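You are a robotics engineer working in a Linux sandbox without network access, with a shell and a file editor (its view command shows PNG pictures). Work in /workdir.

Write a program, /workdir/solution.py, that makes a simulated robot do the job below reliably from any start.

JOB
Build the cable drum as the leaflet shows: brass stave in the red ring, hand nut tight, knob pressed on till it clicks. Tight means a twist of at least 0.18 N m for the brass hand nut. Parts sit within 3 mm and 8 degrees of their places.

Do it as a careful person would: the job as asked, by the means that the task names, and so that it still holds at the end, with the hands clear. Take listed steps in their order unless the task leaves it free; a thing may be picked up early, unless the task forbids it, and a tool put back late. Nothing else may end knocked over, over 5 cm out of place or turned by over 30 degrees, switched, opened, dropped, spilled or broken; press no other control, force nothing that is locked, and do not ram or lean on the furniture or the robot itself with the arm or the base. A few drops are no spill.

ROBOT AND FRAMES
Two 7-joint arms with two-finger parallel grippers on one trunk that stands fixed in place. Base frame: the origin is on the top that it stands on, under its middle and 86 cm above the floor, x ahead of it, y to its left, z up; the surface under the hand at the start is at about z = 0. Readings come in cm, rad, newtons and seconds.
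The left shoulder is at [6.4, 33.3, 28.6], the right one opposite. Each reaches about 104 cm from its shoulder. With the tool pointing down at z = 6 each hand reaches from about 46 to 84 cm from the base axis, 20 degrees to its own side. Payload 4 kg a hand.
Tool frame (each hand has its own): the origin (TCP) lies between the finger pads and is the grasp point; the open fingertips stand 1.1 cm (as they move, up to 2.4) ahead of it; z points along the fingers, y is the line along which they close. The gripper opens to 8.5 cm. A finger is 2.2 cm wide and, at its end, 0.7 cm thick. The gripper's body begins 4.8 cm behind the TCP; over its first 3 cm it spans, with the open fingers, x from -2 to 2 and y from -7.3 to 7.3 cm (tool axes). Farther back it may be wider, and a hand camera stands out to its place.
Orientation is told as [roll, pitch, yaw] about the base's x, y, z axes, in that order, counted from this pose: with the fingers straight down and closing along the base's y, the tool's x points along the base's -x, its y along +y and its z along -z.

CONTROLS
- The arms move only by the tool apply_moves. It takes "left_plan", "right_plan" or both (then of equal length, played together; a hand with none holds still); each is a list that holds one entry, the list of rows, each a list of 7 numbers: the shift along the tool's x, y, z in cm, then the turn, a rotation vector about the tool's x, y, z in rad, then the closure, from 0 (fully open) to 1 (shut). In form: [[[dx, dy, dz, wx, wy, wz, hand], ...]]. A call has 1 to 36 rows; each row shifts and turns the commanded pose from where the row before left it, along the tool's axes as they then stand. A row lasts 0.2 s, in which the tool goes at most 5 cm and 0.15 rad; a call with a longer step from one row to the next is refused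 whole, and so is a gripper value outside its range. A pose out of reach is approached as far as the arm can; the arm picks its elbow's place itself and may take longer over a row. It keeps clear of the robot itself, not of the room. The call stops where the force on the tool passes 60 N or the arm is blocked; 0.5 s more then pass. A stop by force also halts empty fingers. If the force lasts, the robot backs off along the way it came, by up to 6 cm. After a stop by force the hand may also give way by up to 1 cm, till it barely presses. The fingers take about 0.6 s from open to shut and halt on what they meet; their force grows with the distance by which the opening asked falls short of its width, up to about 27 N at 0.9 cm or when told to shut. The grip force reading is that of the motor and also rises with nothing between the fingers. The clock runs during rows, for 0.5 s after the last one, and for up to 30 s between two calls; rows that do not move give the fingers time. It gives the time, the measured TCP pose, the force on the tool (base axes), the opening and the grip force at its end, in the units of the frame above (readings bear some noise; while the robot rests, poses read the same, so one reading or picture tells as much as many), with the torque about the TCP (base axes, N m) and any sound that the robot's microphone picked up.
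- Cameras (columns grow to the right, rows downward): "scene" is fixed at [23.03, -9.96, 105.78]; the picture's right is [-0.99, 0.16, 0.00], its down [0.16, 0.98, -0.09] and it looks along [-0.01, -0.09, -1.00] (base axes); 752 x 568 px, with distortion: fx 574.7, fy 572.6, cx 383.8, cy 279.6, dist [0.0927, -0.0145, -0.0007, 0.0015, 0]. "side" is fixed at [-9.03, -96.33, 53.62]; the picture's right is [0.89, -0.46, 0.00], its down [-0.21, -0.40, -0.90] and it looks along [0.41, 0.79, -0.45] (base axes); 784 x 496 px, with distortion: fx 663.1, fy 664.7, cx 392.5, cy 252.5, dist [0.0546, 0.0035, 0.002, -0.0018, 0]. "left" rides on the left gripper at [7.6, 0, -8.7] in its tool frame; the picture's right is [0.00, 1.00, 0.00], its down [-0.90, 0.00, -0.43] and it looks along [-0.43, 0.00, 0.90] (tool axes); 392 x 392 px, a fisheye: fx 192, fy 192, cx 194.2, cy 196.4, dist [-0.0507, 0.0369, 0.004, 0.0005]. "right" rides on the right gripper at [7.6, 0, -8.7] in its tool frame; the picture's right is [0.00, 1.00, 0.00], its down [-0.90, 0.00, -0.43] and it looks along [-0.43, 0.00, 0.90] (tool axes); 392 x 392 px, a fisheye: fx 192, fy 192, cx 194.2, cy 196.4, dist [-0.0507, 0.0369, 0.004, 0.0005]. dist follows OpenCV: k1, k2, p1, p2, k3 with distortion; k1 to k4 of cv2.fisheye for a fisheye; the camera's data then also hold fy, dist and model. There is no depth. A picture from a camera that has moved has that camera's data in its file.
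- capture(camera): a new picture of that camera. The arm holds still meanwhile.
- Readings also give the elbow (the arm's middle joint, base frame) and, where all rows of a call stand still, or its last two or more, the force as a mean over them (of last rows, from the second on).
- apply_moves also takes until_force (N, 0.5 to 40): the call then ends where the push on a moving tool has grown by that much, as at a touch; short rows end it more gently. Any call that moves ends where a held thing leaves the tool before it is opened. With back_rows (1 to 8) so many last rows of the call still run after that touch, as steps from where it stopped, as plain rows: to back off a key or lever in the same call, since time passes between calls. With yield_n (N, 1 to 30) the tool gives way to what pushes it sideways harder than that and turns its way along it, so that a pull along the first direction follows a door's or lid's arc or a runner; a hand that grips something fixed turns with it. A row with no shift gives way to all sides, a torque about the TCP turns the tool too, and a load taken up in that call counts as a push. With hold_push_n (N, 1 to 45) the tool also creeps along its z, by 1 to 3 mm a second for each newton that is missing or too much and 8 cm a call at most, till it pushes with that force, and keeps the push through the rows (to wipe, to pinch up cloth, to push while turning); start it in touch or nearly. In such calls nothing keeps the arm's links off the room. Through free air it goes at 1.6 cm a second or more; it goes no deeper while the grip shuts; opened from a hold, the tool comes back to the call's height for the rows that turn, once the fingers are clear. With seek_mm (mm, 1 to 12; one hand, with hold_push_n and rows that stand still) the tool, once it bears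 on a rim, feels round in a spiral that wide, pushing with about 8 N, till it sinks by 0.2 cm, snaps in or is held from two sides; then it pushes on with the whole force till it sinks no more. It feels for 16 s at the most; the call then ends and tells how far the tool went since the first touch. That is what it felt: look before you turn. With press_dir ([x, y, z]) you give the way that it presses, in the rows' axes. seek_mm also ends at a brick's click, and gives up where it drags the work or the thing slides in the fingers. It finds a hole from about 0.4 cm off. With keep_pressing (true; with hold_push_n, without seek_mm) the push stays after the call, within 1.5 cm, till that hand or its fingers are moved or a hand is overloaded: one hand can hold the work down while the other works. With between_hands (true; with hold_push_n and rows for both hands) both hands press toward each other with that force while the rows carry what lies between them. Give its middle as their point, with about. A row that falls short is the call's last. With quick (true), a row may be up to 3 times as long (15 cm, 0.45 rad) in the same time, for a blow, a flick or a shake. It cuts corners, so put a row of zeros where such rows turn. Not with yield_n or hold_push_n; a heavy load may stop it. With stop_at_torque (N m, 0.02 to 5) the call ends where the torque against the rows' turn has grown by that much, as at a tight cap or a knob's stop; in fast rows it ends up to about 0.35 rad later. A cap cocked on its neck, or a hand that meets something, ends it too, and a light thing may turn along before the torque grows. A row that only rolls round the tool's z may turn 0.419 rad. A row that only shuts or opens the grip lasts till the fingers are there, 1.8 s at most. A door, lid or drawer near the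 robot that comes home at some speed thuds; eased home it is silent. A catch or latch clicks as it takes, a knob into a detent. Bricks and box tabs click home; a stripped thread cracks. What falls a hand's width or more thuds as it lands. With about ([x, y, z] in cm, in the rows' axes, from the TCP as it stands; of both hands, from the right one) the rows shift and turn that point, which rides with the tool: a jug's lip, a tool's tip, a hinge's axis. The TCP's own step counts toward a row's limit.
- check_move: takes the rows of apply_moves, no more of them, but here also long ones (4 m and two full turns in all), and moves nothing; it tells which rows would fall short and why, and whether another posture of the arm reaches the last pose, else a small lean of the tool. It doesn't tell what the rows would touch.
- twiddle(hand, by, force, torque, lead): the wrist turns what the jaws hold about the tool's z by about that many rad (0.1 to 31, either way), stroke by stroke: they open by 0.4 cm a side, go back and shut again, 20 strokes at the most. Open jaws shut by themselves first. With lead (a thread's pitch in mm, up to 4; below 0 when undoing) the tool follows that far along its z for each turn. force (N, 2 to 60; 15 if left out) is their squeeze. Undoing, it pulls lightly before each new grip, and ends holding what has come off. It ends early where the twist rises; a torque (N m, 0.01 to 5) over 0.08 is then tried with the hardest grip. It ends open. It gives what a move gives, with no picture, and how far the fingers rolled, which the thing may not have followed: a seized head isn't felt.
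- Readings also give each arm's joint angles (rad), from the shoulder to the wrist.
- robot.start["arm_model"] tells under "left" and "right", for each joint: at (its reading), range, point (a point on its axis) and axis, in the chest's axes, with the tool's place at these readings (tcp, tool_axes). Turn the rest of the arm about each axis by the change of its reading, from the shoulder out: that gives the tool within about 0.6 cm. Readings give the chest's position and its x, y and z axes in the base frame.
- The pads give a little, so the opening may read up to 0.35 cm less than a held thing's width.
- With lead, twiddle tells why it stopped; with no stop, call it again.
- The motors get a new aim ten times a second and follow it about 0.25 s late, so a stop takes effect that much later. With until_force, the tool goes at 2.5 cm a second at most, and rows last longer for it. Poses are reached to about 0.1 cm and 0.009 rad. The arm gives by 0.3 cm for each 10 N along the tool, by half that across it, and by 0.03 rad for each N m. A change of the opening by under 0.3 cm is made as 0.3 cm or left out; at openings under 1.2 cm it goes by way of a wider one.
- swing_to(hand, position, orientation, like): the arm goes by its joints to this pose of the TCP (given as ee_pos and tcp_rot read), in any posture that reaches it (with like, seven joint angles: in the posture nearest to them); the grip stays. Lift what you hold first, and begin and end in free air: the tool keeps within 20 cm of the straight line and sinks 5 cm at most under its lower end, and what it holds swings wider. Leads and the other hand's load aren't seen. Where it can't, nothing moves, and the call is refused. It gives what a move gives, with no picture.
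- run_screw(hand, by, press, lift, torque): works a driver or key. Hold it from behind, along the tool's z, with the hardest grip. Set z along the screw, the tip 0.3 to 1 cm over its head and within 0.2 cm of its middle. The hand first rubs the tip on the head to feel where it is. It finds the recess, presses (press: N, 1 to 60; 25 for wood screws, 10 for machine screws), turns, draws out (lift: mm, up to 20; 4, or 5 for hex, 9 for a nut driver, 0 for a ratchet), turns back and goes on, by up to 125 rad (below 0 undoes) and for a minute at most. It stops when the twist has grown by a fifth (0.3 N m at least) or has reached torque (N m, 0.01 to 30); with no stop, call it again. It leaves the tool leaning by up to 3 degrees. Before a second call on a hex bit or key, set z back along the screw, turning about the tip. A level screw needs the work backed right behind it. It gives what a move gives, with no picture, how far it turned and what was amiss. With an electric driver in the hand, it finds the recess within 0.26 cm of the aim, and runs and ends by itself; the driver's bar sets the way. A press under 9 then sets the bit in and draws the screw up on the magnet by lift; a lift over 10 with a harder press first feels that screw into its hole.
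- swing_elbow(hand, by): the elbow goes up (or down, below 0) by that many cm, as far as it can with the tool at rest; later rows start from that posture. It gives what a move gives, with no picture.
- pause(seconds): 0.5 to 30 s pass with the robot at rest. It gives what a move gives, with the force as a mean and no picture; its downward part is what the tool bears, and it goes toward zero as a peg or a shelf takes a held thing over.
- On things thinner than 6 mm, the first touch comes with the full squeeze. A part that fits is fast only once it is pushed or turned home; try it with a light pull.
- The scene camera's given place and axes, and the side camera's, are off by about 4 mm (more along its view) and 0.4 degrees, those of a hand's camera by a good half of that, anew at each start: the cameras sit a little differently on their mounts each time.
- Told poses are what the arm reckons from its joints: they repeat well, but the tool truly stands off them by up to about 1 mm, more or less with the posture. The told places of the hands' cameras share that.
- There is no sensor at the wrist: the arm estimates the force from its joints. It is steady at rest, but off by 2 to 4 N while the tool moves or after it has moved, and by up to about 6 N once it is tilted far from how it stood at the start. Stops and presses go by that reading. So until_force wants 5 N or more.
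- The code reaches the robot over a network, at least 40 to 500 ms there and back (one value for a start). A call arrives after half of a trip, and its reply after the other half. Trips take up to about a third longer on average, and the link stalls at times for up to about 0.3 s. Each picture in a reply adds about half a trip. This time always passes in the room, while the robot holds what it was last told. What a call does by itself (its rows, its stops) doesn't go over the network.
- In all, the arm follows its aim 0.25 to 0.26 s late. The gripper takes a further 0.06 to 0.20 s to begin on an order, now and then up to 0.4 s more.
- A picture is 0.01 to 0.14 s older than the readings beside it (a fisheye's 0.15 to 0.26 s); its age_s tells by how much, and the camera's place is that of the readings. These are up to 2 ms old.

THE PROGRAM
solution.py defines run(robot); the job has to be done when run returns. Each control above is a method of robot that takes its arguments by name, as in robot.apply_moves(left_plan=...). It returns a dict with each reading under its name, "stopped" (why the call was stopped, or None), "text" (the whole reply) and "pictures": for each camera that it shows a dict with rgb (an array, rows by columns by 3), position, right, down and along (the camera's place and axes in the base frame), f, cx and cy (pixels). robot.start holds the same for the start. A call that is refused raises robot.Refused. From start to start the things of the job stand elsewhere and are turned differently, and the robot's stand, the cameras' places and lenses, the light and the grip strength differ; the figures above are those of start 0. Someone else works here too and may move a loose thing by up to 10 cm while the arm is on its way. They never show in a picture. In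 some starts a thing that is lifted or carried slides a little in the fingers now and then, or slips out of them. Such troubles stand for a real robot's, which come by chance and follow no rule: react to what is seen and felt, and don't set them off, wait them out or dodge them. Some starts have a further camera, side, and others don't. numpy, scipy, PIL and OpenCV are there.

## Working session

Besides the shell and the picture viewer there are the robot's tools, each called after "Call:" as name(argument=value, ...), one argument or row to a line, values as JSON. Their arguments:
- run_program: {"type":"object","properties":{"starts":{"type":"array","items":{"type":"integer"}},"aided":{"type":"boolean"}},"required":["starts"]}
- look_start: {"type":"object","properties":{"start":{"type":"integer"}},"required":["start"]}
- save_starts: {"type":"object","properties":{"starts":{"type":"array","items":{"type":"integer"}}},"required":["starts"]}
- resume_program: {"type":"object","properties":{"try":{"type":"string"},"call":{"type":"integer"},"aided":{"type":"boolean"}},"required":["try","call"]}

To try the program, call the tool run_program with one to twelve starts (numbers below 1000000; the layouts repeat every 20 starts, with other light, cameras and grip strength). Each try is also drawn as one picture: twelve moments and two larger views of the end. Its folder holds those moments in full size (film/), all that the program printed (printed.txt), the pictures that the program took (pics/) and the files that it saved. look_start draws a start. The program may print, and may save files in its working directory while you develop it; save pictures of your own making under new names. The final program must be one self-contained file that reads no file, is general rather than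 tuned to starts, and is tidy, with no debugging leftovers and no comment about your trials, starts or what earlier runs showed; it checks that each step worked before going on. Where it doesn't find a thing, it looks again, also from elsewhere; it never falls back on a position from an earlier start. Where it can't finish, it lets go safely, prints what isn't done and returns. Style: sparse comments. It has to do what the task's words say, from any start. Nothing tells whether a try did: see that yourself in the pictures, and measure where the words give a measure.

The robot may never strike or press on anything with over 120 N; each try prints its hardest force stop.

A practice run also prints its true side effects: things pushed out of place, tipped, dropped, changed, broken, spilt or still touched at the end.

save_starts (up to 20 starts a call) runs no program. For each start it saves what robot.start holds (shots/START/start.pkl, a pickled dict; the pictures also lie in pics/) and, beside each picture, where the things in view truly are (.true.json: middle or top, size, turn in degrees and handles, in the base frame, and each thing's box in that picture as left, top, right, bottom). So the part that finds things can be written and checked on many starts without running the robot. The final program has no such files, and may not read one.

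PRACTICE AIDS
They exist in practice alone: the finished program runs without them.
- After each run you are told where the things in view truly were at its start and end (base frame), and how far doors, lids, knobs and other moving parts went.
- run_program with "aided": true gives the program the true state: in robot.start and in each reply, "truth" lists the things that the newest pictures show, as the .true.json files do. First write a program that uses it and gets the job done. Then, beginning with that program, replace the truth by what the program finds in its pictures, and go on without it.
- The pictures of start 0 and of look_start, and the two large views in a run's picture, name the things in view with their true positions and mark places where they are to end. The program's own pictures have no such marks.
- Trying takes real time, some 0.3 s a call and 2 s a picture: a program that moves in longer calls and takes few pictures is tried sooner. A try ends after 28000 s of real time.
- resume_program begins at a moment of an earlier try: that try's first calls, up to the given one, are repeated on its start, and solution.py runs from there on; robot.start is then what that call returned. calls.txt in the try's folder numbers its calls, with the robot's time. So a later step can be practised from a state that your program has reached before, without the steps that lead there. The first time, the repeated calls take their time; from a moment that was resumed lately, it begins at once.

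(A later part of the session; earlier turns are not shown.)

```bash
cd /workdir; cat src/10_geom* src/20_parts*
```

```text
"""Builds the cable drum of the leaflet. Lengths are in cm, angles in rad, poses 4x4 matrices."""
import copy
import itertools
from collections import namedtuple
from contextlib import suppress
from functools import cached_property, lru_cache, reduce
from operator import attrgetter

import cv2
import numpy as np
from scipy import ndimage
from scipy.sparse.csgraph import dijkstra
from scipy.spatial import cKDTree
from scipy.spatial.transform import Rotation

EX, EY, EZ = np.eye(3)
HANDS = ('left', 'right')
cost_of = attrgetter('cost')


class Trouble(Exception):
    """A step did not work."""


class Unreachable(Trouble):
    """The arm cannot get there."""


class Impasse(Trouble):
    """Trying again would not help."""


# ---------------------------------------------------------------- geometry

def unit(v):
    return v / (np.linalg.norm(v, axis=-1, keepdims=True) + 1e-12)


def turn(vector):
    return Rotation.from_rotvec(vector).as_matrix()


def turn_vector(rot):
    return Rotation.from_matrix(rot).as_rotvec()


def frame(pos=(0, 0, 0), rot=np.eye(3)):
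    pose = np.eye(4)
    pose[:3, :3], pose[:3, 3] = rot, pos
    return pose


def spin(angle):
    return frame(rot=turn(EZ * angle))


def raised(pose, height):
    return frame(EZ * height) @ pose


def shifted(poses, shifts):
    poses = np.array(poses)
    poses[..., :3, 3] += shifts
    return poses


def inverse(pose):
    return frame(-pose[:3, 3] @ pose[:3, :3], pose[:3, :3].T)


def carry(pose, points):
    return points @ pose[:3, :3].T + pose[:3, 3]


def local(pose, points):
    return (points - pose[:3, 3]) @ pose[:3, :3]


def heading(pose):
    return np.arctan2(pose[1, 0], pose[0, 0])


def tilt(pose):
    return np.arccos(np.clip(pose[2, 2], -1, 1))


def wrap(angle, period=2 * np.pi):
    return (angle + period / 2) % period - period / 2


def polar(radius, angle):
    return np.stack([radius * np.cos(angle), radius * np.sin(angle)], -1)


def around(count, first=0.0):
    return first + np.arange(count) * 2 * np.pi / count


def swing(a, b):
    """The shortest turn that takes direction a to direction b."""
    axis = np.cross(a, b)
    if np.linalg.norm(axis) < 1e-9:
        axis = np.cross(a, EX if abs(a[0]) < 0.9 else EY)
    return turn(unit(axis) * np.arccos(np.clip(a @ b, -1, 1)))


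def between(a, b, share):
    rot = a[:3, :3] @ turn(turn_vector(a[:3, :3].T @ b[:3, :3]) * share)
    return frame(a[:3, 3] + (b[:3, 3] - a[:3, 3]) * share, rot)


def apart(a, b):
    return np.linalg.norm(a[:3, 3] - b[:3, 3]), np.linalg.norm(turn_vector(a[:3, :3].T @ b[:3, :3]))


# ---------------------------------------------------------------- shapes

class Outline:
    """A circle (given its radius) or a star-shaped polygon (given its corners, anticlockwise)."""

    def __init__(self, shape):
        self.round = np.isscalar(shape)
        if self.round:
            self.reach = shape
            angles = around(int(np.clip(shape * 28, 12, 72)))
            self.points, self.normals = polar(shape, angles), polar(1.0, angles)
            return
        corners = np.asarray(shape, float)
        sides = np.roll(corners, -1, 0) - corners
        lengths = np.linalg.norm(sides, axis=1)
        ends = np.cumsum(lengths)

        def walk(count):
            way = (np.arange(count) + 0.5) * ends[-1] / count
            i = np.searchsorted(ends, way)
            return corners[i] + sides[i] * (1 - (ends[i] - way) / lengths[i])[:, None], unit(sides[i])

        self.points, along = walk(6 * int(np.clip(ends[-1] / 1.3, 3, 16)))
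        self.normals = along[:, ::-1] * (1, -1)
        bearings = np.arctan2(corners[:, 1], corners[:, 0])
        facing = ((around(720, -np.pi)[:, None] - bearings) % (2 * np.pi)).argmin(1)
        outward = unit(sides[:, ::-1] * (1, -1))
        self.lines = np.column_stack([outward, (outward * corners).sum(1)])[facing]
        self.reach = np.linalg.norm(corners, axis=1).max()

    def depth(self, xy):
        x, y = xy[..., 0], xy[..., 1]
        inside = self.reach - np.hypot(x, y)
        if self.round:
            return inside
        line = self.lines[np.rint(np.arctan2(y, x) * 360 / np.pi + 360).astype(int) % 720]
        return np.minimum(line[..., 2] - line[..., 0] * x - line[..., 1] * y, inside)

    def grazed(self, eye):
        """Points at which a line of sight from eye touches the outline."""
        if self.round:
            distance = np.hypot(*eye)
            if distance <= self.reach:
                return np.zeros((0, 2))
            side = np.arccos(self.reach / distance)
            return polar(self.reach, np.arctan2(eye[1], eye[0]) + np.array([side, -side]))
        facing = ((eye - self.points) * self.normals).sum(1) > 0
        change = np.flatnonzero(facing != np.roll(facing, -1))
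        return (self.points[change] + np.roll(self.points, -1, 0)[change]) / 2


def with_z(xy, z):
    return np.column_stack([xy, np.broadcast_to(z, len(xy))])


def rim(outline, z, at=(0, 0)):
    return with_z(outline.points + at, z), with_z(outline.normals[:, ::-1] * (-1, 1), 0)


class Tube:
    """An upright prism with an optional bore."""

    def __init__(self, outer, z0, z1, stuff, bore=None, at=(0, 0)):
        self.outer, self.bore = Outline(outer), None if bore is None else Outline(bore)
        self.z0, self.z1, self.at, self.stuff = z0, z1, np.array(at, float), stuff

    def moved(self, shift):
        twin = copy.copy(self)
        twin.at, twin.z0, twin.z1 = self.at + shift[:2], self.z0 + shift[2], self.z1 + shift[2]
        return twin

    @property
    def rims(self):
        return [rim(o, z, self.at) for o in (self.outer, self.bore) if o for z in (self.z0, self.z1)]

    def silhouette(self, eye):
        heights = np.arange(self.z0 + 0.25, self.z1 - 0.2, 0.25)
        feet = self.outer.grazed(eye[:2] - self.at) + self.at
        points = with_z(np.repeat(feet, len(heights), 0), np.tile(heights, len(feet)))
        return points, np.broadcast_to(EZ, points.shape)

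    def hides(self, points, ways):
        rise = np.where(np.abs(ways[:, 2]) < 1e-6, 1e-6, ways[:, 2])
        a, b = (self.z0 + 0.01 - points[:, 2]) / rise, (self.z1 - 0.01 - points[:, 2]) / rise
        near, far = np.maximum(np.minimum(a, b), 0.0), np.minimum(np.maximum(a, b), 1.0)
        start, step = points[:, :2] - self.at, ways[:, :2]
        closest = -(start * step).sum(1) / ((step * step).sum(1) + 1e-9)
        span = self.outer.reach / (np.linalg.norm(step, axis=1) + 1e-9)
        offsets = np.array([0.0] if self.outer.round else [-1, -0.6, -0.3, 0, 0.3, 0.6, 1])
        shares = np.clip(closest[:, None] + span[:, None] * offsets, near[:, None], far[:, None])
        hit = (self.outer.depth(start[:, None] + step[:, None] * shares[..., None]) > 0.03).any(1)
        if self.bore:
            hit &= np.minimum(self.bore.depth(start + step * near[:, None]),
                              self.bore.depth(start + step * far[:, None])) < -0.03
        return hit & (near < far)

    def skin(self, pitch):
        line = np.arange(-self.outer.reach, self.outer.reach, pitch) + pitch / 2
        grid = np.stack(np.meshgrid(line, line), -1).reshape(-1, 2)
        keep = self.outer.depth(grid) > 0.08
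        if self.bore:
            keep &= self.bore.depth(grid) < -0.08
        cap = grid[keep] + self.at
        yield with_z(cap, self.z1), np.tile(EZ, (len(cap), 1))
        yield with_z(cap, self.z0), np.tile(-EZ, (len(cap), 1))
        for z in np.arange(self.z0 + 0.15, self.z1 - 0.05, pitch):
            yield with_z(self.outer.points + self.at, z), with_z(self.outer.normals, 0)

    def hull(self):
        return np.vstack([with_z(self.outer.points + self.at, z) for z in (self.z0, self.z1)])

    def distance(self, points):
        side = -self.outer.depth(points[..., :2] - self.at)
        end = np.maximum(self.z0 - points[..., 2], points[..., 2] - self.z1)
        return np.hypot(np.maximum(side, 0), np.maximum(end, 0)) + np.minimum(np.maximum(side, end), 0)


def directions(count):
    z = 1 - (2 * np.arange(count) + 1) / count
    return with_z(polar(np.sqrt(1 - z * z), np.arange(count) * 2.39996), z)


class Ball:
    rims = []

    def __init__(self, radius, centre, stuff):
        self.radius, self.centre, self.stuff = radius, np.array(centre, float), stuff

    def moved(self, shift):
        return Ball(self.radius, self.centre + shift, self.stuff)

    def silhouette(self, eye):
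        sine = self.radius / np.linalg.norm(eye - self.centre)
        rot = swing(EZ, unit(eye - self.centre))
        ring = polar(1.0, around(40))
        points = with_z(ring * np.sqrt(1 - sine ** 2), sine) * self.radius
        return points @ rot.T + self.centre, with_z(ring[:, ::-1] * (-1, 1), 0) @ rot.T

    def hides(self, points, ways):
        start = points - self.centre
        share = np.clip(-(start * ways).sum(1) / (ways * ways).sum(1), 0, 1)
        return np.linalg.norm(start + ways * share[:, None], axis=1) < self.radius - 0.03

    def skin(self, pitch):
        normals = directions(int(12 * (self.radius / pitch) ** 2))
        yield normals * self.radius + self.centre, normals

    def hull(self):
        return directions(120) * self.radius + self.centre

    def distance(self, points):
        return np.linalg.norm(points - self.centre, axis=-1) - self.radius


class Body:
    """Solids and printed outlines (shape, z, centre). A part's z axis is the one that ends up vertical."""

    def __init__(self, name, solids, marks=()):
        self.name, self.solids, self.marks = name, solids, list(marks)
        rims = [r for s in solids for r in s.rims] + [rim(Outline(r), z, at) for r, z, at in marks]
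        self.rims = np.vstack([r[0] for r in rims]), np.vstack([r[1] for r in rims])
        self.hull = np.vstack([s.hull() for s in solids])
        self.middle = (self.hull.min(0) + self.hull.max(0)) / 2
        self.height = self.hull[:, 2].max()
        self.reach = np.linalg.norm(self.hull - self.middle, axis=1).max()

    def joined(self, other, shift):
        marks = [(shape, z + shift[2], shift[:2] + at) for shape, z, at in other.marks]
        return Body(self.name, self.solids + [s.moved(shift) for s in other.solids], self.marks + marks)

    @cached_property
    def skin(self):
        """Points of the outer surface, their normals and what they are made of."""
        pieces = [(*piece, s.stuff) for s in self.solids for piece in s.skin(max(0.25, self.reach / 14))]
        points, normals = np.vstack([p[0] for p in pieces]), np.vstack([p[1] for p in pieces])
        stuffs = np.concatenate([np.full(len(p[0]), p[2]) for p in pieces])
        outer = self.distance(points + normals * 0.05) > 0
        return points[outer], normals[outer], stuffs[outer]

    def hides(self, points, eye):
        ways = eye - points
        return np.any([s.hides(points, ways) for s in self.solids], 0)

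    def edges(self, eye):
        """Points and tangents of the edges that show from eye."""
        lines = [self.rims] + [s.silhouette(eye) for s in self.solids]
        points, tangents = np.vstack([l[0] for l in lines]), np.vstack([l[1] for l in lines])
        seen = ~self.hides(points, eye)
        return points[seen], tangents[seen]

    def faces(self, eye):
        """The skin that shows from eye."""
        points, normals, stuffs = self.skin
        front = np.flatnonzero((unit(eye - points) * normals).sum(1) > 0.2)
        front = front[~self.hides(points[front], eye)]
        return points[front], normals[front], stuffs[front]

    def distance(self, points):
        return np.min([s.distance(points) for s in self.solids], 0)


class Thing:
    """A body where it stands. The arms keep margin farther away from it than from other things."""

    def __init__(self, body, pose, margin=0.0):
        self.body, self.pose, self.margin = body, pose, margin

    @property
    def middle(self):
        return carry(self.pose, self.body.middle)

    def distance(self, points):
        return self.body.distance(local(self.pose, points))

    def hides(self, points, eye):
        ways = unit(points - eye)
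        near = np.linalg.norm(np.cross(ways, self.middle - eye), axis=1) < self.body.reach
        if near.any():
            near[near] = self.body.hides(local(self.pose, points[near]), local(self.pose, eye))
        return near


def clearance(things, centres, radii, limit=3.0, floor=0.0):
    """The least gap between each set of balls and the floor or the things, up to limit."""
    points, radii = centres.reshape(-1, 3), np.broadcast_to(radii, centres.shape[:-1]).ravel()
    gaps = np.minimum(points[:, 2] - radii - floor, limit)
    if len(points):
        low, high = points.min(0) - radii.max() - limit, points.max(0) + radii.max() + limit
        squares = (points * points).sum(1)
    for thing in things if len(points) else ():
        middle, reach = thing.middle, thing.body.reach + thing.margin
        if (middle > low - reach).all() and (middle < high + reach).all():
            near = np.flatnonzero(squares - 2 * points @ middle + middle @ middle < (reach + radii + limit) ** 2)
            gaps[near] = np.minimum(gaps[near], thing.distance(points[near]) - radii[near] - thing.margin)
    return gaps.reshape(centres.shape[:-1]).min(-1)


def hexagon(across_flats):
    return polar(across_flats / np.sqrt(3), around(6, np.pi / 6))


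def box(x0, x1, y0, y1, z0, z1, stuff=0):
    w, d = abs(x1 - x0) / 2, abs(y1 - y0) / 2
    return Tube([(w, d), (-w, d), (-w, -d), (w, -d)], z0, z1, stuff, at=((x0 + x1) / 2, (y0 + y1) / 2))


def rod(start, end, radius, margin=0.0):
    body = Body('rod', [Tube(radius, 0, np.linalg.norm(np.subtract(end, start)), 0)])
    return Thing(body, frame(start, swing(EZ, unit(np.subtract(end, start)))), margin)


# ---------------------------------------------------------------- the parts

WOOD, BLACK, STEEL, DULL_STEEL, BRASS, DULL_BRASS, AMBER, ORANGE, RED, BLUE, PAPER = range(11)
LOOKS = np.array([  # brightness, warmth and tint of each stuff, and their spread
    [(0.0, 0.21, 0.01), (0.55, 0.065, 0.06)], [(-1.0, 0.04, -0.05), (0.4, 0.09, 0.06)],
    [(-0.2, 0.01, -0.035), (0.65, 0.06, 0.05)], [(-0.4, 0.15, -0.01), (0.5, 0.13, 0.06)],
    [(-0.25, 0.23, 0.24), (0.7, 0.09, 0.07)], [(-0.7, 0.42, 0.28), (0.6, 0.18, 0.12)],
    [(-0.7, 0.76, 0.63), (0.5, 0.22, 0.25)], [(-0.35, 0.52, -0.3), (0.45, 0.14, 0.1)],
    [(-0.4, 0.28, -0.7), (0.45, 0.12, 0.25)], [(-0.5, -0.27, -0.07), (0.5, 0.12, 0.08)],
    [(0.4, 0.0, -0.01), (0.3, 0.045, 0.07)]], np.float32)
MIRRORING_BENCH = np.array([{STEEL: DULL_STEEL, BRASS: DULL_BRASS}.get(stuff, stuff) for stuff in range(len(LOOKS))])
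HOLES = polar(4.2, around(6, -np.pi / 2))
CRANK_THROW = 6.0

BASE = Body('drum shaft', [
    Tube(6.5, 0, 1.2, BLACK), Tube(0.8, 1.2, 10.8, STEEL),
    Tube(hexagon(1.2), 10.8, 12.95, STEEL), Tube(0.39, 13.0, 14.7, STEEL)],
    [(0.42, 1.2, at) for at in HOLES] + [(1.27, 1.2, HOLES[0])])
SLEEVE = Body('sleeve', [Tube(1.29, 0, 5.0, STEEL, 0.83)])
SILVER_STAVE, BRASS_STAVE = (
    Body(name, [Tube(0.7, 0.92, 5.88, stuff), Tube(0.32, 0.03, 0.92, stuff), Tube(0.32, 5.88, 6.77, stuff)])
    for name, stuff in (('silver stave', STEEL), ('brass stave', AMBER)))
FLANGE = Body('top flange', [Tube(6.0, 0.03, 0.67, BLACK, 0.83), Tube(1.7, 0.67, 2.18, BRASS, 0.82)],
              [(0.41, 0.67, at) for at in HOLES])
BEARING = Body('bearing', [Tube(1.73, 0, 1.0, STEEL, 1.46), Tube(1.46, 0, 1.0, RED, 1.07),
                           Tube(1.07, 0, 1.0, STEEL, 0.82)])
COLLAR = Body('collar', [Tube(1.28, 0.02, 1.38, BLUE, 0.83)])
TEETH = polar(np.tile([2.75, 2.75, 2.25, 2.13, 2.25], 12),
              (around(12)[:, None] + np.radians([-2, 2, 8, 15, 22])).ravel())
SPROCKET = Body('sprocket', [Tube(TEETH, 0, 0.45, STEEL, hexagon(1.28)), Tube(1.45, 0.45, 1.3, STEEL, hexagon(1.28))])
LEVER = np.vstack([polar(1.05, np.linspace(-1.52, 1.52, 9)) + (CRANK_THROW / 2, 0),
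                   polar(1.38, np.linspace(1.52, 4.763, 11)) - (CRANK_THROW / 2, 0)])
CRANK = Body('crank arm', [Tube(LEVER, 0, 0.9, ORANGE, at=(CRANK_THROW / 2, 0)),
                           Tube(0.38, 0.9, 2.9, STEEL, at=(CRANK_THROW, 0))], [(hexagon(1.28), 0.9, (0, 0))])
WASHER = Body('washer', [Tube(1.28, 0.02, 0.39, STEEL, 0.44)])
NUT = Body('hand nut', [Tube(1.57, 0.65, 1.6, BRASS, 0.42), Tube(0.9, 0, 0.65, BRASS, 0.42)])
KNOB = Body('knob', [Ball(1.5, (0, 0, 2.1), BLACK), Tube(0.84, 0, 0.9, BLACK, 0.4)])

# The trays' frames: under the washer's post and under the brass stave's hole.
SMALL_TRAY = Body('tray of small parts', [
    box(-14.5, 3.5, -10, 16, 0, 1), box(-9.4, -8.6, 11, 15, 1, 1.8), box(-3.4, -2.6, 11, 15, 1, 1.8),
    Tube(0.3, 1, 2.0, WOOD, at=(-11, 6)), Tube(0.8, 1, 1.8, WOOD), Tube(0.3, 1.8, 2.4, WOOD)])
STAVE_TRAY = Body('tray of staves', [
    box(-9, 9, -9.5, 16.5, 0, 1), box(-8, 8, -7.3, 1.3, 1, 2), Tube(0.75, 1, 2.2, WOOD, at=(0, 9.5))])
RACK = [(SILVER_STAVE if x or y else BRASS_STAVE, np.array((x, y, 1.1))) for y in (0, -6) for x in (0, -5.8, 5.8)]
FULL_RACK = reduce(lambda body, slot: body.joined(*slot), RACK, STAVE_TRAY)
FULL_POST = SMALL_TRAY.joined(WASHER, 1.8 * EZ)
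TWO_ENDED = (SLEEVE, SILVER_STAVE, BRASS_STAVE, BEARING, COLLAR, WASHER)
LAYING_TILTS = {SILVER_STAVE: (90, 70, 50), BRASS_STAVE: (90, 70, 50), KNOB: (0, 104), NUT: (0, 30, 90), BEARING: (0, 30, 90),
                **dict.fromkeys((FLANGE, SPROCKET, CRANK, WASHER), (0, 30, 55))}

# The leaflet's frame: the middle of its foot, x toward the wall. The sheet leans back along its own x.
SHEET, SHEET_LEAN = Body('leaflet', [box(0, 29.7, -21, 21, -0.2, 0, PAPER)]), frame(rot=turn(-1.09 * EY))
SHEET_MASK = Body('leaflet', [box(-0.8, 31, -23, 23, -1, 0.3)])
KEEP_OUT = [Body(name, [box(*span)]) for name, span in (
    ('wall', (18, 40, -90, 90, 0, 120)), ('drawers', (3.5, 20, -12, 43, 34, 80)),
    ('shelf', (-11, 20, -12, 90, 76, 90)), ('tins and cups', (1.5, 20, 21, 80, 0, 19)))]
```

```bash
cd /workdir; cat src/30_vision* src/40_find*
```

```text
# ---------------------------------------------------------------- pictures

TOOL_DOWN = np.diag([-1.0, 1.0, -1.0])
TONES = np.array([[1 / 3, 1 / 3, 1 / 3], [0.5, 0, -0.5], [-1.35, 2.35, -1]], np.float32)
MIX = np.array([[0.58, 0.58, 0.58], [1.4, -1.4, 0], [0.7, 0.7, -1.4]], np.float32)


def camera_pose(picture):
    u, _, v = np.linalg.svd(np.column_stack([picture['right'], picture['down'], picture['along']]))
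    return frame(picture['position'], u @ v)


def sample(image, uv):
    flat = np.asarray(uv, np.float32).reshape(-1, 2)
    padded = np.zeros((len(flat) // 256 + 1, 256, 2), np.float32)
    padded.reshape(-1, 2)[:len(flat)] = flat
    values = cv2.remap(image, padded, None, cv2.INTER_LINEAR, borderMode=cv2.BORDER_REPLICATE)
    return values.reshape((-1,) + image.shape[2:])[:len(flat)].reshape(uv.shape[:-1] + image.shape[2:])


def likeness(tones, stuff):
    """From 0 to 1, how much these tones look like the stuff."""
    return np.exp(-0.5 * (((tones - LOOKS[stuff, 0]) / LOOKS[stuff, 1]) ** 2).sum(-1))


class Mount:
    """Where a camera sits on what carries it."""

    def __init__(self, pose):
        self.pose = pose


class Shot:
    """A picture and where it was taken from. Groups of balls that stand in its way are blanked out."""

    def __init__(self, picture, mount, carrier=np.eye(4), blockers=()):
        self.mount, self.carrier = mount, carrier
        self.rgb = np.asarray(picture['rgb'], np.uint8)
        self.focal = np.array([picture['f'], picture.get('fy', picture['f'])])
        self.centre = np.array([picture['cx'], picture['cy']])
        self.fisheye = picture.get('model') == 'fisheye'
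        self.dist = np.r_[picture.get('dist', []), np.zeros(5)]
        self.clear = np.zeros(self.rgb.shape[:2], np.uint8)
        self.clear[4:-4, 4:-4] = 1
        if self.fisheye:
            rows, columns = np.indices(self.clear.shape)
            self.clear[np.hypot(columns - self.centre[0], rows - self.centre[1]) > 1.06 * self.focal[0]] = 0
        for balls in blockers:
            self.blank(self.clear, (balls[:, None, :3] + (balls[:, None, 3:] + 0.08) * directions(24)).reshape(-1, 3))

    def blank(self, mask, points):
        points = points[local(self.pose, points)[:, 2] > 0.5]
        if len(points) > 2:
            cv2.fillConvexPoly(mask, cv2.convexHull(np.rint(self.project(points)).astype(np.int32)), 0)

    def without(self, things):
        """The mask of the pixels that show none of the things."""
        mask = self.clear.copy()
        for thing in things:
            for solid in thing.body.solids:
                self.blank(mask, carry(thing.pose, solid.hull()))
        return cv2.erode(mask, None)

    @cached_property
    def tones(self):
        """Brightness, warmth and tint, balanced on the wood of the bench."""
        tones = np.log(cv2.GaussianBlur(self.rgb.astype(np.float32), (0, 0), 0.7) + 4) @ TONES.T
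        wood = tones[((tones > (3.8, 0.12, -0.3)) & (tones < (5.5, 0.6, 0.3))).all(2) & (self.clear > 0)]
        return tones + np.float32(LOOKS[WOOD][0] - (np.median(wood, 0) if len(wood) > 500 else (4.85, 0.22, 0.03)))

    @cached_property
    def mixed(self):
        return self.rgb.astype(np.float32) @ MIX.T

    @cached_property
    def grain(self):
        """The doubled direction of the edge at each pixel, as a vector that is shorter for faint edges."""
        smooth = cv2.GaussianBlur(self.mixed, (0, 0), 0.7)
        dx, dy = (cv2.Sobel(smooth, cv2.CV_32F, *order, scale=0.125) for order in ((1, 0), (0, 1)))
        xx, xy, yy = (dx * dx).sum(2), (dx * dy).sum(2), (dy * dy).sum(2)
        return np.dstack([xx - yy, 2 * xy]) * (self.clear / (xx + yy + 40))[..., None].astype(np.float32)

    @property
    def pose(self):
        return self.carrier @ self.mount.pose

    @property
    def eye(self):
        return self.pose[:3, 3]

    def project(self, points):
        x, y, z = np.moveaxis(local(self.pose, points), -1, 0)
        k = self.dist
        if self.fisheye:
            r = np.hypot(x, y) + 1e-9
            t = np.minimum(np.arctan2(r, z), 1.4)
            t2 = t * t
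            scale = t * (1 + t2 * (k[0] + t2 * (k[1] + t2 * (k[2] + t2 * k[3])))) / r
            u, v = x * scale, y * scale
        else:
            z = np.maximum(z, 0.7 * np.hypot(x, y) + 1e-6)
            x, y = x / z, y / z
            r2 = x * x + y * y
            scale = 1 + r2 * (k[0] + r2 * (k[1] + r2 * k[4]))
            u = x * scale + 2 * k[2] * x * y + k[3] * (r2 + 2 * x * x)
            v = y * scale + k[2] * (r2 + 2 * y * y) + 2 * k[3] * x * y
        return np.stack([u, v], -1) * self.focal + self.centre

    def slopes(self, points):
        """Pixels of the points and how they move per cm along each axis."""
        uv = self.project(points[:, None] + np.vstack([np.zeros(3), np.eye(3) * 0.01]))
        return uv[:, 0], (uv[:, 1:] - uv[:, :1]) * 100

    def shows(self, points, others=()):
        ok = sample(self.clear, self.project(points)) > 0
        for thing in others:
            ok &= ~thing.hides(points, self.eye)
        return ok

    def tones_at(self, points):
        return sample(self.tones, self.project(points))

    def outline(self, body, pose, others=()):
        """Visible edge points of a body: their places, pixels, image normals and slopes."""
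        points, tangents = body.edges(local(pose, self.eye))
        points, tangents = carry(pose, points), tangents @ pose[:3, :3].T
        uv, slopes = self.slopes(points)
        along = np.einsum('ni,nij->nj', tangents, slopes)
        ok = self.shows(points, others) & (np.linalg.norm(along, axis=1) > 0.3 * np.abs(slopes).max((1, 2)))
        return points[ok], uv[ok], unit(along[ok, ::-1] * (1, -1)), slopes[ok]

    def find_edges(self, uv, normals, reach):
        """How far along each normal the picture has an edge, and how strong that is."""
        steps = np.arange(-reach - 1.5, reach + 1.6, 0.5)
        line = uv[:, None] + normals[:, None] * steps[:, None]
        aside = normals[:, None, ::-1] * (0.8, -0.8)
        profile = sum(sample(self.mixed, line + k * aside) for k in (-1, 0, 1)) / 3
        change = np.linalg.norm(profile[:, 3:] - profile[:, :-3], axis=2) / 1.5
        steps = steps[2:-2] + 0.25
        steps = np.r_[steps[0] - 0.5, steps][1:change.shape[1] - 1]
        before, here, after = change[:, :-2], change[:, 1:-1], change[:, 2:]
        merit = np.sqrt(here) * np.exp(-0.7 * (steps / reach) ** 2) * ((here >= before) & (here > after))
        rows, best = np.arange(len(uv)), merit.argmax(1)
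        a, b, c = before[rows, best], here[rows, best], after[rows, best]
        offset = steps[best] + 0.25 * np.clip((a - c) / np.minimum(a - 2 * b + c, -1e-6), -1, 1)
        return offset, b * (merit[rows, best] > 0)


class Fit(Thing):
    """support: the share of its count edge points that the pictures bear out. spread: how loose the pose is."""

    def __init__(self, body, pose, support, count, spread):
        super().__init__(body, pose)
        self.support, self.count, self.spread = support, count, spread


FREE = np.array([3, 3, 3, 1, 1, 1])
FLAT = np.array([3, 3, 1e-3, 1e-4, 1e-4, 1])
UNTURNED = np.array([3, 3, 1e-3, 1e-4, 1e-4, 1e-4])
LEANING = np.array([1, 1, 0.05, 0.03, 0.03, 0.05])
ON_A_GUIDE = np.array([0.01, 0.01, 1, 0.01, 0.01, 0.1])
HELD = np.array([0.3, 0.3, 0.005, 0.003, 0.01, 0.1])
HELD_BY_FLATS = np.array([0.3, 0.3, 0.005, 0.003, 0.01, 1e-4])


def fit(body, pose, shots, slack=FREE, reaches=(3, 2, 1.5, 1.5), others=(), axes=np.eye(3), mount=None):
    """Moves a body till its edges lie on those of the shots.

    slack is how far it is expected to shift along and turn about the axes. A mount is corrected along with it.
    """
    slack = np.r_[slack, [0.3] * 3 + [0.01] * 3 if mount else []]
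    gone, support, count, spread = np.zeros(len(slack)), 0.0, 0, slack
    for reach in reaches:
        pivot = carry(pose, body.middle)
        rows, offsets, strengths = [], [], []
        for shot in shots:
            points, uv, normals, slopes = shot.outline(body, pose, others)
            if len(points) < 4:
                continue
            offset, strength = shot.find_edges(uv, normals, reach)
            pull = np.einsum('nij,nj->ni', slopes, normals)
            row = [pull @ axes, np.cross(points - pivot, pull) @ axes]
            if mount:
                rot = shot.pose[:3, :3] * (shot.mount is mount)
                row += [-pull @ rot, -np.cross(points - shot.eye, pull) @ rot]
            rows.append(np.hstack(row))
            offsets.append(offset)
            strengths.append(strength)
        if not rows:
            break
        rows, offsets, strengths = np.vstack(rows), np.concatenate(offsets), np.concatenate(strengths)
        trust = np.clip((strengths - 2.5) / 9, 0, 1)
        step = np.zeros(len(slack))
        for width in np.geomspace(reach, max(0.3, reach / 5), 5):
            weights = trust / (1 + ((offsets - rows @ step) / width) ** 2) ** 2
            normal = rows.T @ (rows * weights[:, None]) + np.diag(slack ** -2.0)
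            step = np.linalg.solve(normal, rows.T @ (weights * offsets) - gone / slack ** 2)
        gone += step
        pose = frame(pivot + axes @ step[:3], turn(axes @ step[3:6])) @ frame(-pivot) @ pose
        if mount:
            mount.pose = mount.pose @ frame(step[6:9], turn(step[9:]))
        support = np.mean(trust * np.exp(-((offsets - rows @ step) / 0.7) ** 2))
        count, spread = len(offsets), np.sqrt(np.diag(np.linalg.inv(normal)))
    return Fit(body, pose, support, count, spread)


def slide(body, pose, shots, shifts, others=()):
    """The best of the shifts (n, 3) for a body to lie along the edges of the shots, and how well it then does."""
    total, count = np.zeros(len(shifts)), 30
    for shot in shots:
        _, uv, normals, slopes = (values[::1 + len(body.rims[0]) // 250] for values in shot.outline(body, pose, others))
        doubled = np.column_stack([normals[:, 0] ** 2 - normals[:, 1] ** 2, 2 * normals[:, 0] * normals[:, 1]])
        total += np.einsum('nsk,nk->s', sample(shot.grain, uv[:, None] + shifts @ slopes), doubled)
        count += len(uv)
    return frame(shifts[total.argmax()]) @ pose, total.max() / count


def window(across, pitch, heights=(0,)):
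    line = np.arange(-round(across / pitch), round(across / pitch) + 1) * pitch
    return np.array(list(itertools.product(line, line, heights)))


def colouring(thing, shots, others=()):
    """From 0 to 1, how well the colours in the shots suit the thing."""
    total, count = 0.0, 1e-6
    for shot in shots:
        points, normals, stuffs = thing.body.faces(local(thing.pose, shot.eye))
        points, normals = carry(thing.pose, points), normals @ thing.pose[:3, :3].T
        ways = unit(shot.eye - points)
        facing = (ways * normals).sum(1)
        stuffs = np.where(2 * facing * normals[:, 2] < ways[:, 2], MIRRORING_BENCH[stuffs], stuffs)
        facing *= shot.shows(points, others)
        total, count = total + facing @ likeness(shot.tones_at(points), stuffs), count + facing.sum()
    return total / count


# ---------------------------------------------------------------- finding things

def seen_as(shots, points, stuff, others=()):
    """How much each point looks like the stuff, on average over the shots that show it, and how many do."""
    flat = points.reshape(-1, 3)
    total, count = np.zeros((2, len(flat)))
    for shot in shots:
        shown = shot.shows(flat, others)
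        total += shown * likeness(shot.tones_at(flat), stuff)
        count += shown
    return (total / (count + 0.3)).reshape(points.shape[:-1]), count.reshape(points.shape[:-1])


class Patch:
    """A grid of points over a stretch of the bench, with their tones in each shot."""

    def __init__(self, shots, origin, xs, ys, heights=(1, 2, 3, 5, 6, 8), pitch=0.3):
        self.shots, self.pitch, self.views = shots, pitch, []
        lines = np.arange(*xs, pitch), np.arange(*ys, pitch), heights
        self.grid = carry(origin, np.stack(np.meshgrid(*lines, indexing='ij'), -1))
        points = self.grid.reshape(-1, 3)
        for shot in shots:
            sharpness = shot.focal[0] / np.linalg.norm(points - shot.eye, axis=1)
            index = np.flatnonzero(sharpness > 3)
            uv = shot.project(points[index]).astype(np.float32)
            self.views.append((index, uv, (sharpness[index] / 6) ** 2, sample(shot.tones, uv)))

    def spots(self, stuff, radius, top=9.0, others=()):
        """The places up to top that look most like a blot of the stuff with this radius, and how much."""
        total, count = np.zeros((2, self.grid.size // 3))
        for shot, (index, uv, weights, tones) in zip(self.shots, self.views):
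            free = sample(shot.without(others), uv) > 0
            total[index] += weights * free * likeness(tones, stuff)
            count[index] += weights * np.where(free, 1, 0.3)
        like, size = (total / (count + 0.5)).reshape(self.grid.shape[:-1]), radius / self.pitch
        score = ndimage.gaussian_filter(like, (0.55 * size, 0.55 * size, 0))
        score -= 0.8 * ndimage.gaussian_filter(like, (1.3 * size, 1.3 * size, 0))
        score[self.grid[..., 2] > top] = -1
        width = 2 * int(0.7 * size) + 1
        peaks = score == ndimage.maximum_filter(score, (width, width, 5))
        order = np.argsort(-score[peaks])[:40]
        return self.grid[peaks][order], score[peaks][order]


def best_views(shots, point, radius, others, count=4):
    ring = point + with_z(polar(radius, around(8)), 0.5)
    worth = [shot.shows(ring, others).mean() ** 2 * shot.focal[0] / np.linalg.norm(shot.eye - point) for shot in shots]
    return [shots[i] for i in np.argsort(worth)[::-1][:count] if worth[i] > max(1.5, 0.4 * max(worth))]


def turned(body, pose, rot):
    """The pose after a turn about the body's own axes through its middle."""
    return pose @ frame(body.middle, rot) @ frame(-body.middle)


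def lowest(body, pose):
    return carry(pose, body.hull)[:, 2].min()


def attitudes(body):
    """Turns to try first, and further turns to try on the best of them."""
    if body is CRANK:
        return ([turn(EZ * yaw) for yaw in around(36)],
                [turn(EZ * yaw) @ turn(EY * pitch) @ turn(EX * roll)
                 for yaw in (0, np.pi) for pitch in (-0.2, 0, 0.2) for roll in around(16)])
    tilts = np.radians({FLANGE: (0, 6, 12, 20, 165), KNOB: (0, 30, 60, 90, 105, 125, 145, 162, 180),
                        SPROCKET: (0, 15, 30, 160, 180)}.get(body, (0, 20, 40, 65, 90)))
    first = [turn(EZ * yaw) @ turn(EY * lean) @ turn(-EZ * yaw) for lean in tilts
             for yaw in around(1 + int(np.sqrt(np.sin(lean)) * (9 + 4 * body.reach)))]
    if body is SPROCKET:
        first += [turn(EZ * yaw) for yaw in (0.13, 0.26, 0.39)]
    further = {FLANGE: around(96)[:16], SPROCKET: around(72)[:12]}.get(body, (0,))
    return first, [turn(EZ * yaw) for yaw in further] + [turn(EX * np.pi)] * (body is NUT)


def merit(found, shots, others):
    """From 0 to 1, how well edges and colours bear out a fit, and how well it rests on something and in nothing."""
    lines = max(slide(found.body, found.pose, shots, np.zeros((1, 3)), others)[1], 0)
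    points, normals, _ = found.body.skin
    gaps = clearance(others, carry(found.pose, points - 0.15 * normals)[:, None], 0.0)
    resting = np.mean(gaps > 0) ** 2 / (1 + (max(gaps.min() - 0.15, 0) / 0.7) ** 4)
    return np.sqrt(found.support * lines * colouring(found, shots, others)) * resting


LEVELS = np.array([0, 1, 1.2, 1.8, 2, 6.9])
STEADY_TILTS = {KNOB: (0, 104), NUT: (0, 90, 180), SPROCKET: (0, 180), CRANK: (0,), FLANGE: (0,)}


def steady_tilt(body, pose):
    """The nearest tilt at which the body can lie on a level face."""
    return min(np.radians(STEADY_TILTS.get(body, (0, 90, 180))), key=lambda angle: abs(angle - tilt(pose)))


def settle(body, pose, shots, others):
    """The fit and its merit, lying steadily on a level face unless the shots speak against that."""
    free = fit(body, pose, shots, others=others)
    pose, steady = free.pose, steady_tilt(body, free.pose)
    fits = [(free, 0.6 if body.height > 4 and np.sin(tilt(pose)) < 0.34 else 0.88)]
    if abs(steady - tilt(pose)) < (0.8 if body is KNOB else 0.35):
        axis = np.r_[unit(pose[:2, 2]) * np.sin(steady), np.cos(steady)]
        pose = turned(body, pose, swing(EZ, axis @ pose[:3, :3]))
        gaps = LEVELS - lowest(body, pose)
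        fits += [(fit(body, raised(pose, gap), shots, FLAT, others=others), 1.0) for gap in sorted(gaps, key=abs)[:2]]
    return max(((found, weight * merit(found, shots, others)) for found, weight in fits), key=lambda pair: pair[1])


def recognise(body, spot, shots, others):
    """The fit near the spot in which the body best suits the shots, and its merit."""
    first, further = attitudes(body)
    near = [thing for thing in others if thing.distance(spot) < 9]

    def best_of(poses, shifts):
        guesses = sorted((slide(body, pose, shots[:3], shifts, near) for pose in poses), key=lambda guess: -guess[1])
        return [settle(body, pose, shots, near) for pose, _ in guesses[:3]]

    poses = [frame(spot, rot) @ frame(-body.middle) for rot in first]
    level, heights = (6.9, (0,)) if spot[2] > 7 else (1.8, (-1.8, -1.3, -0.8, 0))
    fits = best_of([raised(pose, level - lowest(body, pose)) for pose in poses],
                   window(0.8 + 0.25 * body.reach, 0.25, heights))
    if len(further) > 1:
        pose = max(fits, key=lambda pair: pair[1])[0].pose
        fits += best_of([turned(body, pose, rot) for rot in further], window(0.4, 0.2, (-0.5, 0, 0.5)))
    return max(fits, key=lambda pair: pair[1])


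SURE, PLAUSIBLE, DOUBTFUL = 0.36, 0.22, 0.14
TELLTALES = {  # the stuff, radius and greatest height of the blot by which a part is noticed
    FLANGE: (BLACK, 5.5, 2), CRANK: (ORANGE, 2.5, 3), COLLAR: (BLUE, 1.3, 3), BEARING: (RED, 1.8, 3),
    NUT: (BRASS, 1.6, 3), KNOB: (BLACK, 1.5, 3), SPROCKET: (STEEL, 2.4, 3), WASHER: (STEEL, 1.3, 3),
    SLEEVE: (STEEL, 1.5, 6), BRASS_STAVE: (AMBER, 1.2, 3), SILVER_STAVE: (STEEL, 1.2, 3)}


def bare_around(found, shots, others):
    """The share of a fringe around the fit that shows wood. It is low for a piece of some larger thing."""
    wood = count = 20
    for shot in shots:
        outside = np.ones_like(shot.clear)
        shot.blank(outside, carry(found.pose, found.body.hull))
        width = 1 + max(2, round(0.9 * shot.focal[0] / np.linalg.norm(found.middle - shot.eye)))
        fringe = (cv2.erode(outside, None) > cv2.erode(outside, None, iterations=width)) & (shot.without(others) > 0)
        wood, count = wood + np.sum(likeness(shot.tones[fringe], WOOD) > 0.15), count + fringe.sum()
    return wood / count


def find_part(body, patch, others, hints=()):
    """The part and its merit, wherever on the patch, or at one of the hints, it lies free of the other things."""
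    masked = [thing for thing in others if thing.body not in (SMALL_TRAY, STAVE_TRAY)]
    spots, scores = patch.spots(*TELLTALES[body], masked)
    best = None, 0.0
    for spot, share in [*zip(spots[:10], scores / max(scores[0], 0.02)), *((hint, 1.0) for hint in hints)]:
        shots = best_views(patch.shots, spot, TELLTALES[body][1], others)
        if shots and share > 0.25:
            found, worth = recognise(body, spot, shots, others)
            worth *= share ** 0.3 * bare_around(found, shots, masked) ** 1.5
            best = max(best, (found, worth), key=lambda pair: pair[1])
        if best[1] > SURE:
            break
    return best


def best_on_guide(body, poses, shots, drum):
    """The best fit of a part on the drum that starts from one of the poses, and its merit."""
    fits = [fit(body, pose, shots, ON_A_GUIDE, others=[drum]) for pose in poses]
    return max(((found, np.sqrt(found.support * colouring(found, shots, [drum]))) for found in fits), key=lambda pair: pair[1])


def hexagon_agrees(pose, shot):
    """Whether the corners of the sprocket's hole point as the pose says, and not a tooth further on."""
    angles = around(72)
    corners, face = (carry(pose, with_z(polar(radius, angles), SPROCKET.height)) for radius in (0.69, 1.05))
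    return np.linalg.norm(shot.tones_at(corners) - shot.tones_at(face), axis=1) @ np.cos(6 * angles) < 0


def find_tray(body, spots, shots, others):
    """The tray whose frame stands under one of the spots, with what belongs on it."""
    for spot in spots:
        views = best_views(shots, spot, 8, others)
        guesses = [slide(body, frame(spot * (1, 1, 0)) @ spin(yaw), views[:3], window(0.75, 0.25), others)
                   for yaw in around(120)]
        found = fit(body, max(guesses, key=lambda guess: guess[1])[0], views, FLAT, (4, 3, 2, 1.5), others)
        if found.support > 0.36:
            return found
    return None


def find_base(shots):
    """The black disc that has a red ring on its circle of holes."""
    angles, best = around(72), (0.02, None)
    centres, scores = Patch(shots, np.eye(4), (0, 85), (-65, 65), [1.2], 0.8).spots(BLACK, 6.5)
    for centre, score in zip(centres[:8], scores):
        red = seen_as(shots, centre + with_z(polar(4.2, angles), 0)[:, None] + with_z(polar(0.8, around(8)), 0), RED)[0]
        red = ndimage.gaussian_filter1d(red.mean(1), 1.5, mode='wrap')
        if score * np.ptp(red) > best[0]:
            best = score * np.ptp(red), frame(centre * (1, 1, 0)) @ spin(angles[red.argmax()] + np.pi / 2)
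    if best[1] is None:
        return None
    pose = max((slide(BASE, best[1] @ spin(a), shots, window(2.2, 0.2)) for a in np.linspace(-0.4, 0.4, 11)),
               key=lambda guess: guess[1])[0]
    return fit(BASE, pose, shots, FLAT, (4, 3, 2, 2))


def find_leaflet(shots, near):
    """The frame of the leaflet that faces the point near."""
    def lattice(xs, ys):
        return with_z(np.array(list(itertools.product(xs, ys))), 0)

    paper = carry(SHEET_LEAN, lattice((0.8, 4, 9, 15), np.linspace(-19.5, 19.5, 9)))
    wood = np.vstack([lattice((-1, -3), np.linspace(-19.5, 19.5, 9)), lattice((1, 4), (-24, -22, 22, 24))])

    def best_of(poses):
        turned = np.swapaxes(poses[:, :3, :3], 1, 2)
        score = 0
        for points, sign in ((paper, 1), (wood, -1)):
            points = points @ turned + poses[:, None, :3, 3]
            score = score + sign * (seen_as(shots, points, PAPER)[0] - seen_as(shots, points, WOOD)[0]).mean(1)
        return poses[score.argmax()], score.max()

    def refined(pose):
        for step in (1.2, 0.4):
            pose, score = best_of(np.array([pose @ frame((x * step, y * step * 1.5, 0)) @ spin(a * step * 0.03)
                                            for x, y, a in itertools.product(range(-3, 4), repeat=3)]))
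        return pose, score

    shifts = np.array([frame((x, y, 0)) for x in np.arange(9, 40, 1.5) for y in np.arange(-40, 41, 4.0)])
    guesses = sorted((best_of(frame(near * (1, 1, 0)) @ spin(a) @ shifts) for a in around(45)), key=lambda g: -g[1])
    pose, score = max((refined(guess) for guess, _ in guesses[:5]), key=lambda g: g[1])
    return pose if score > 0.5 else None
```

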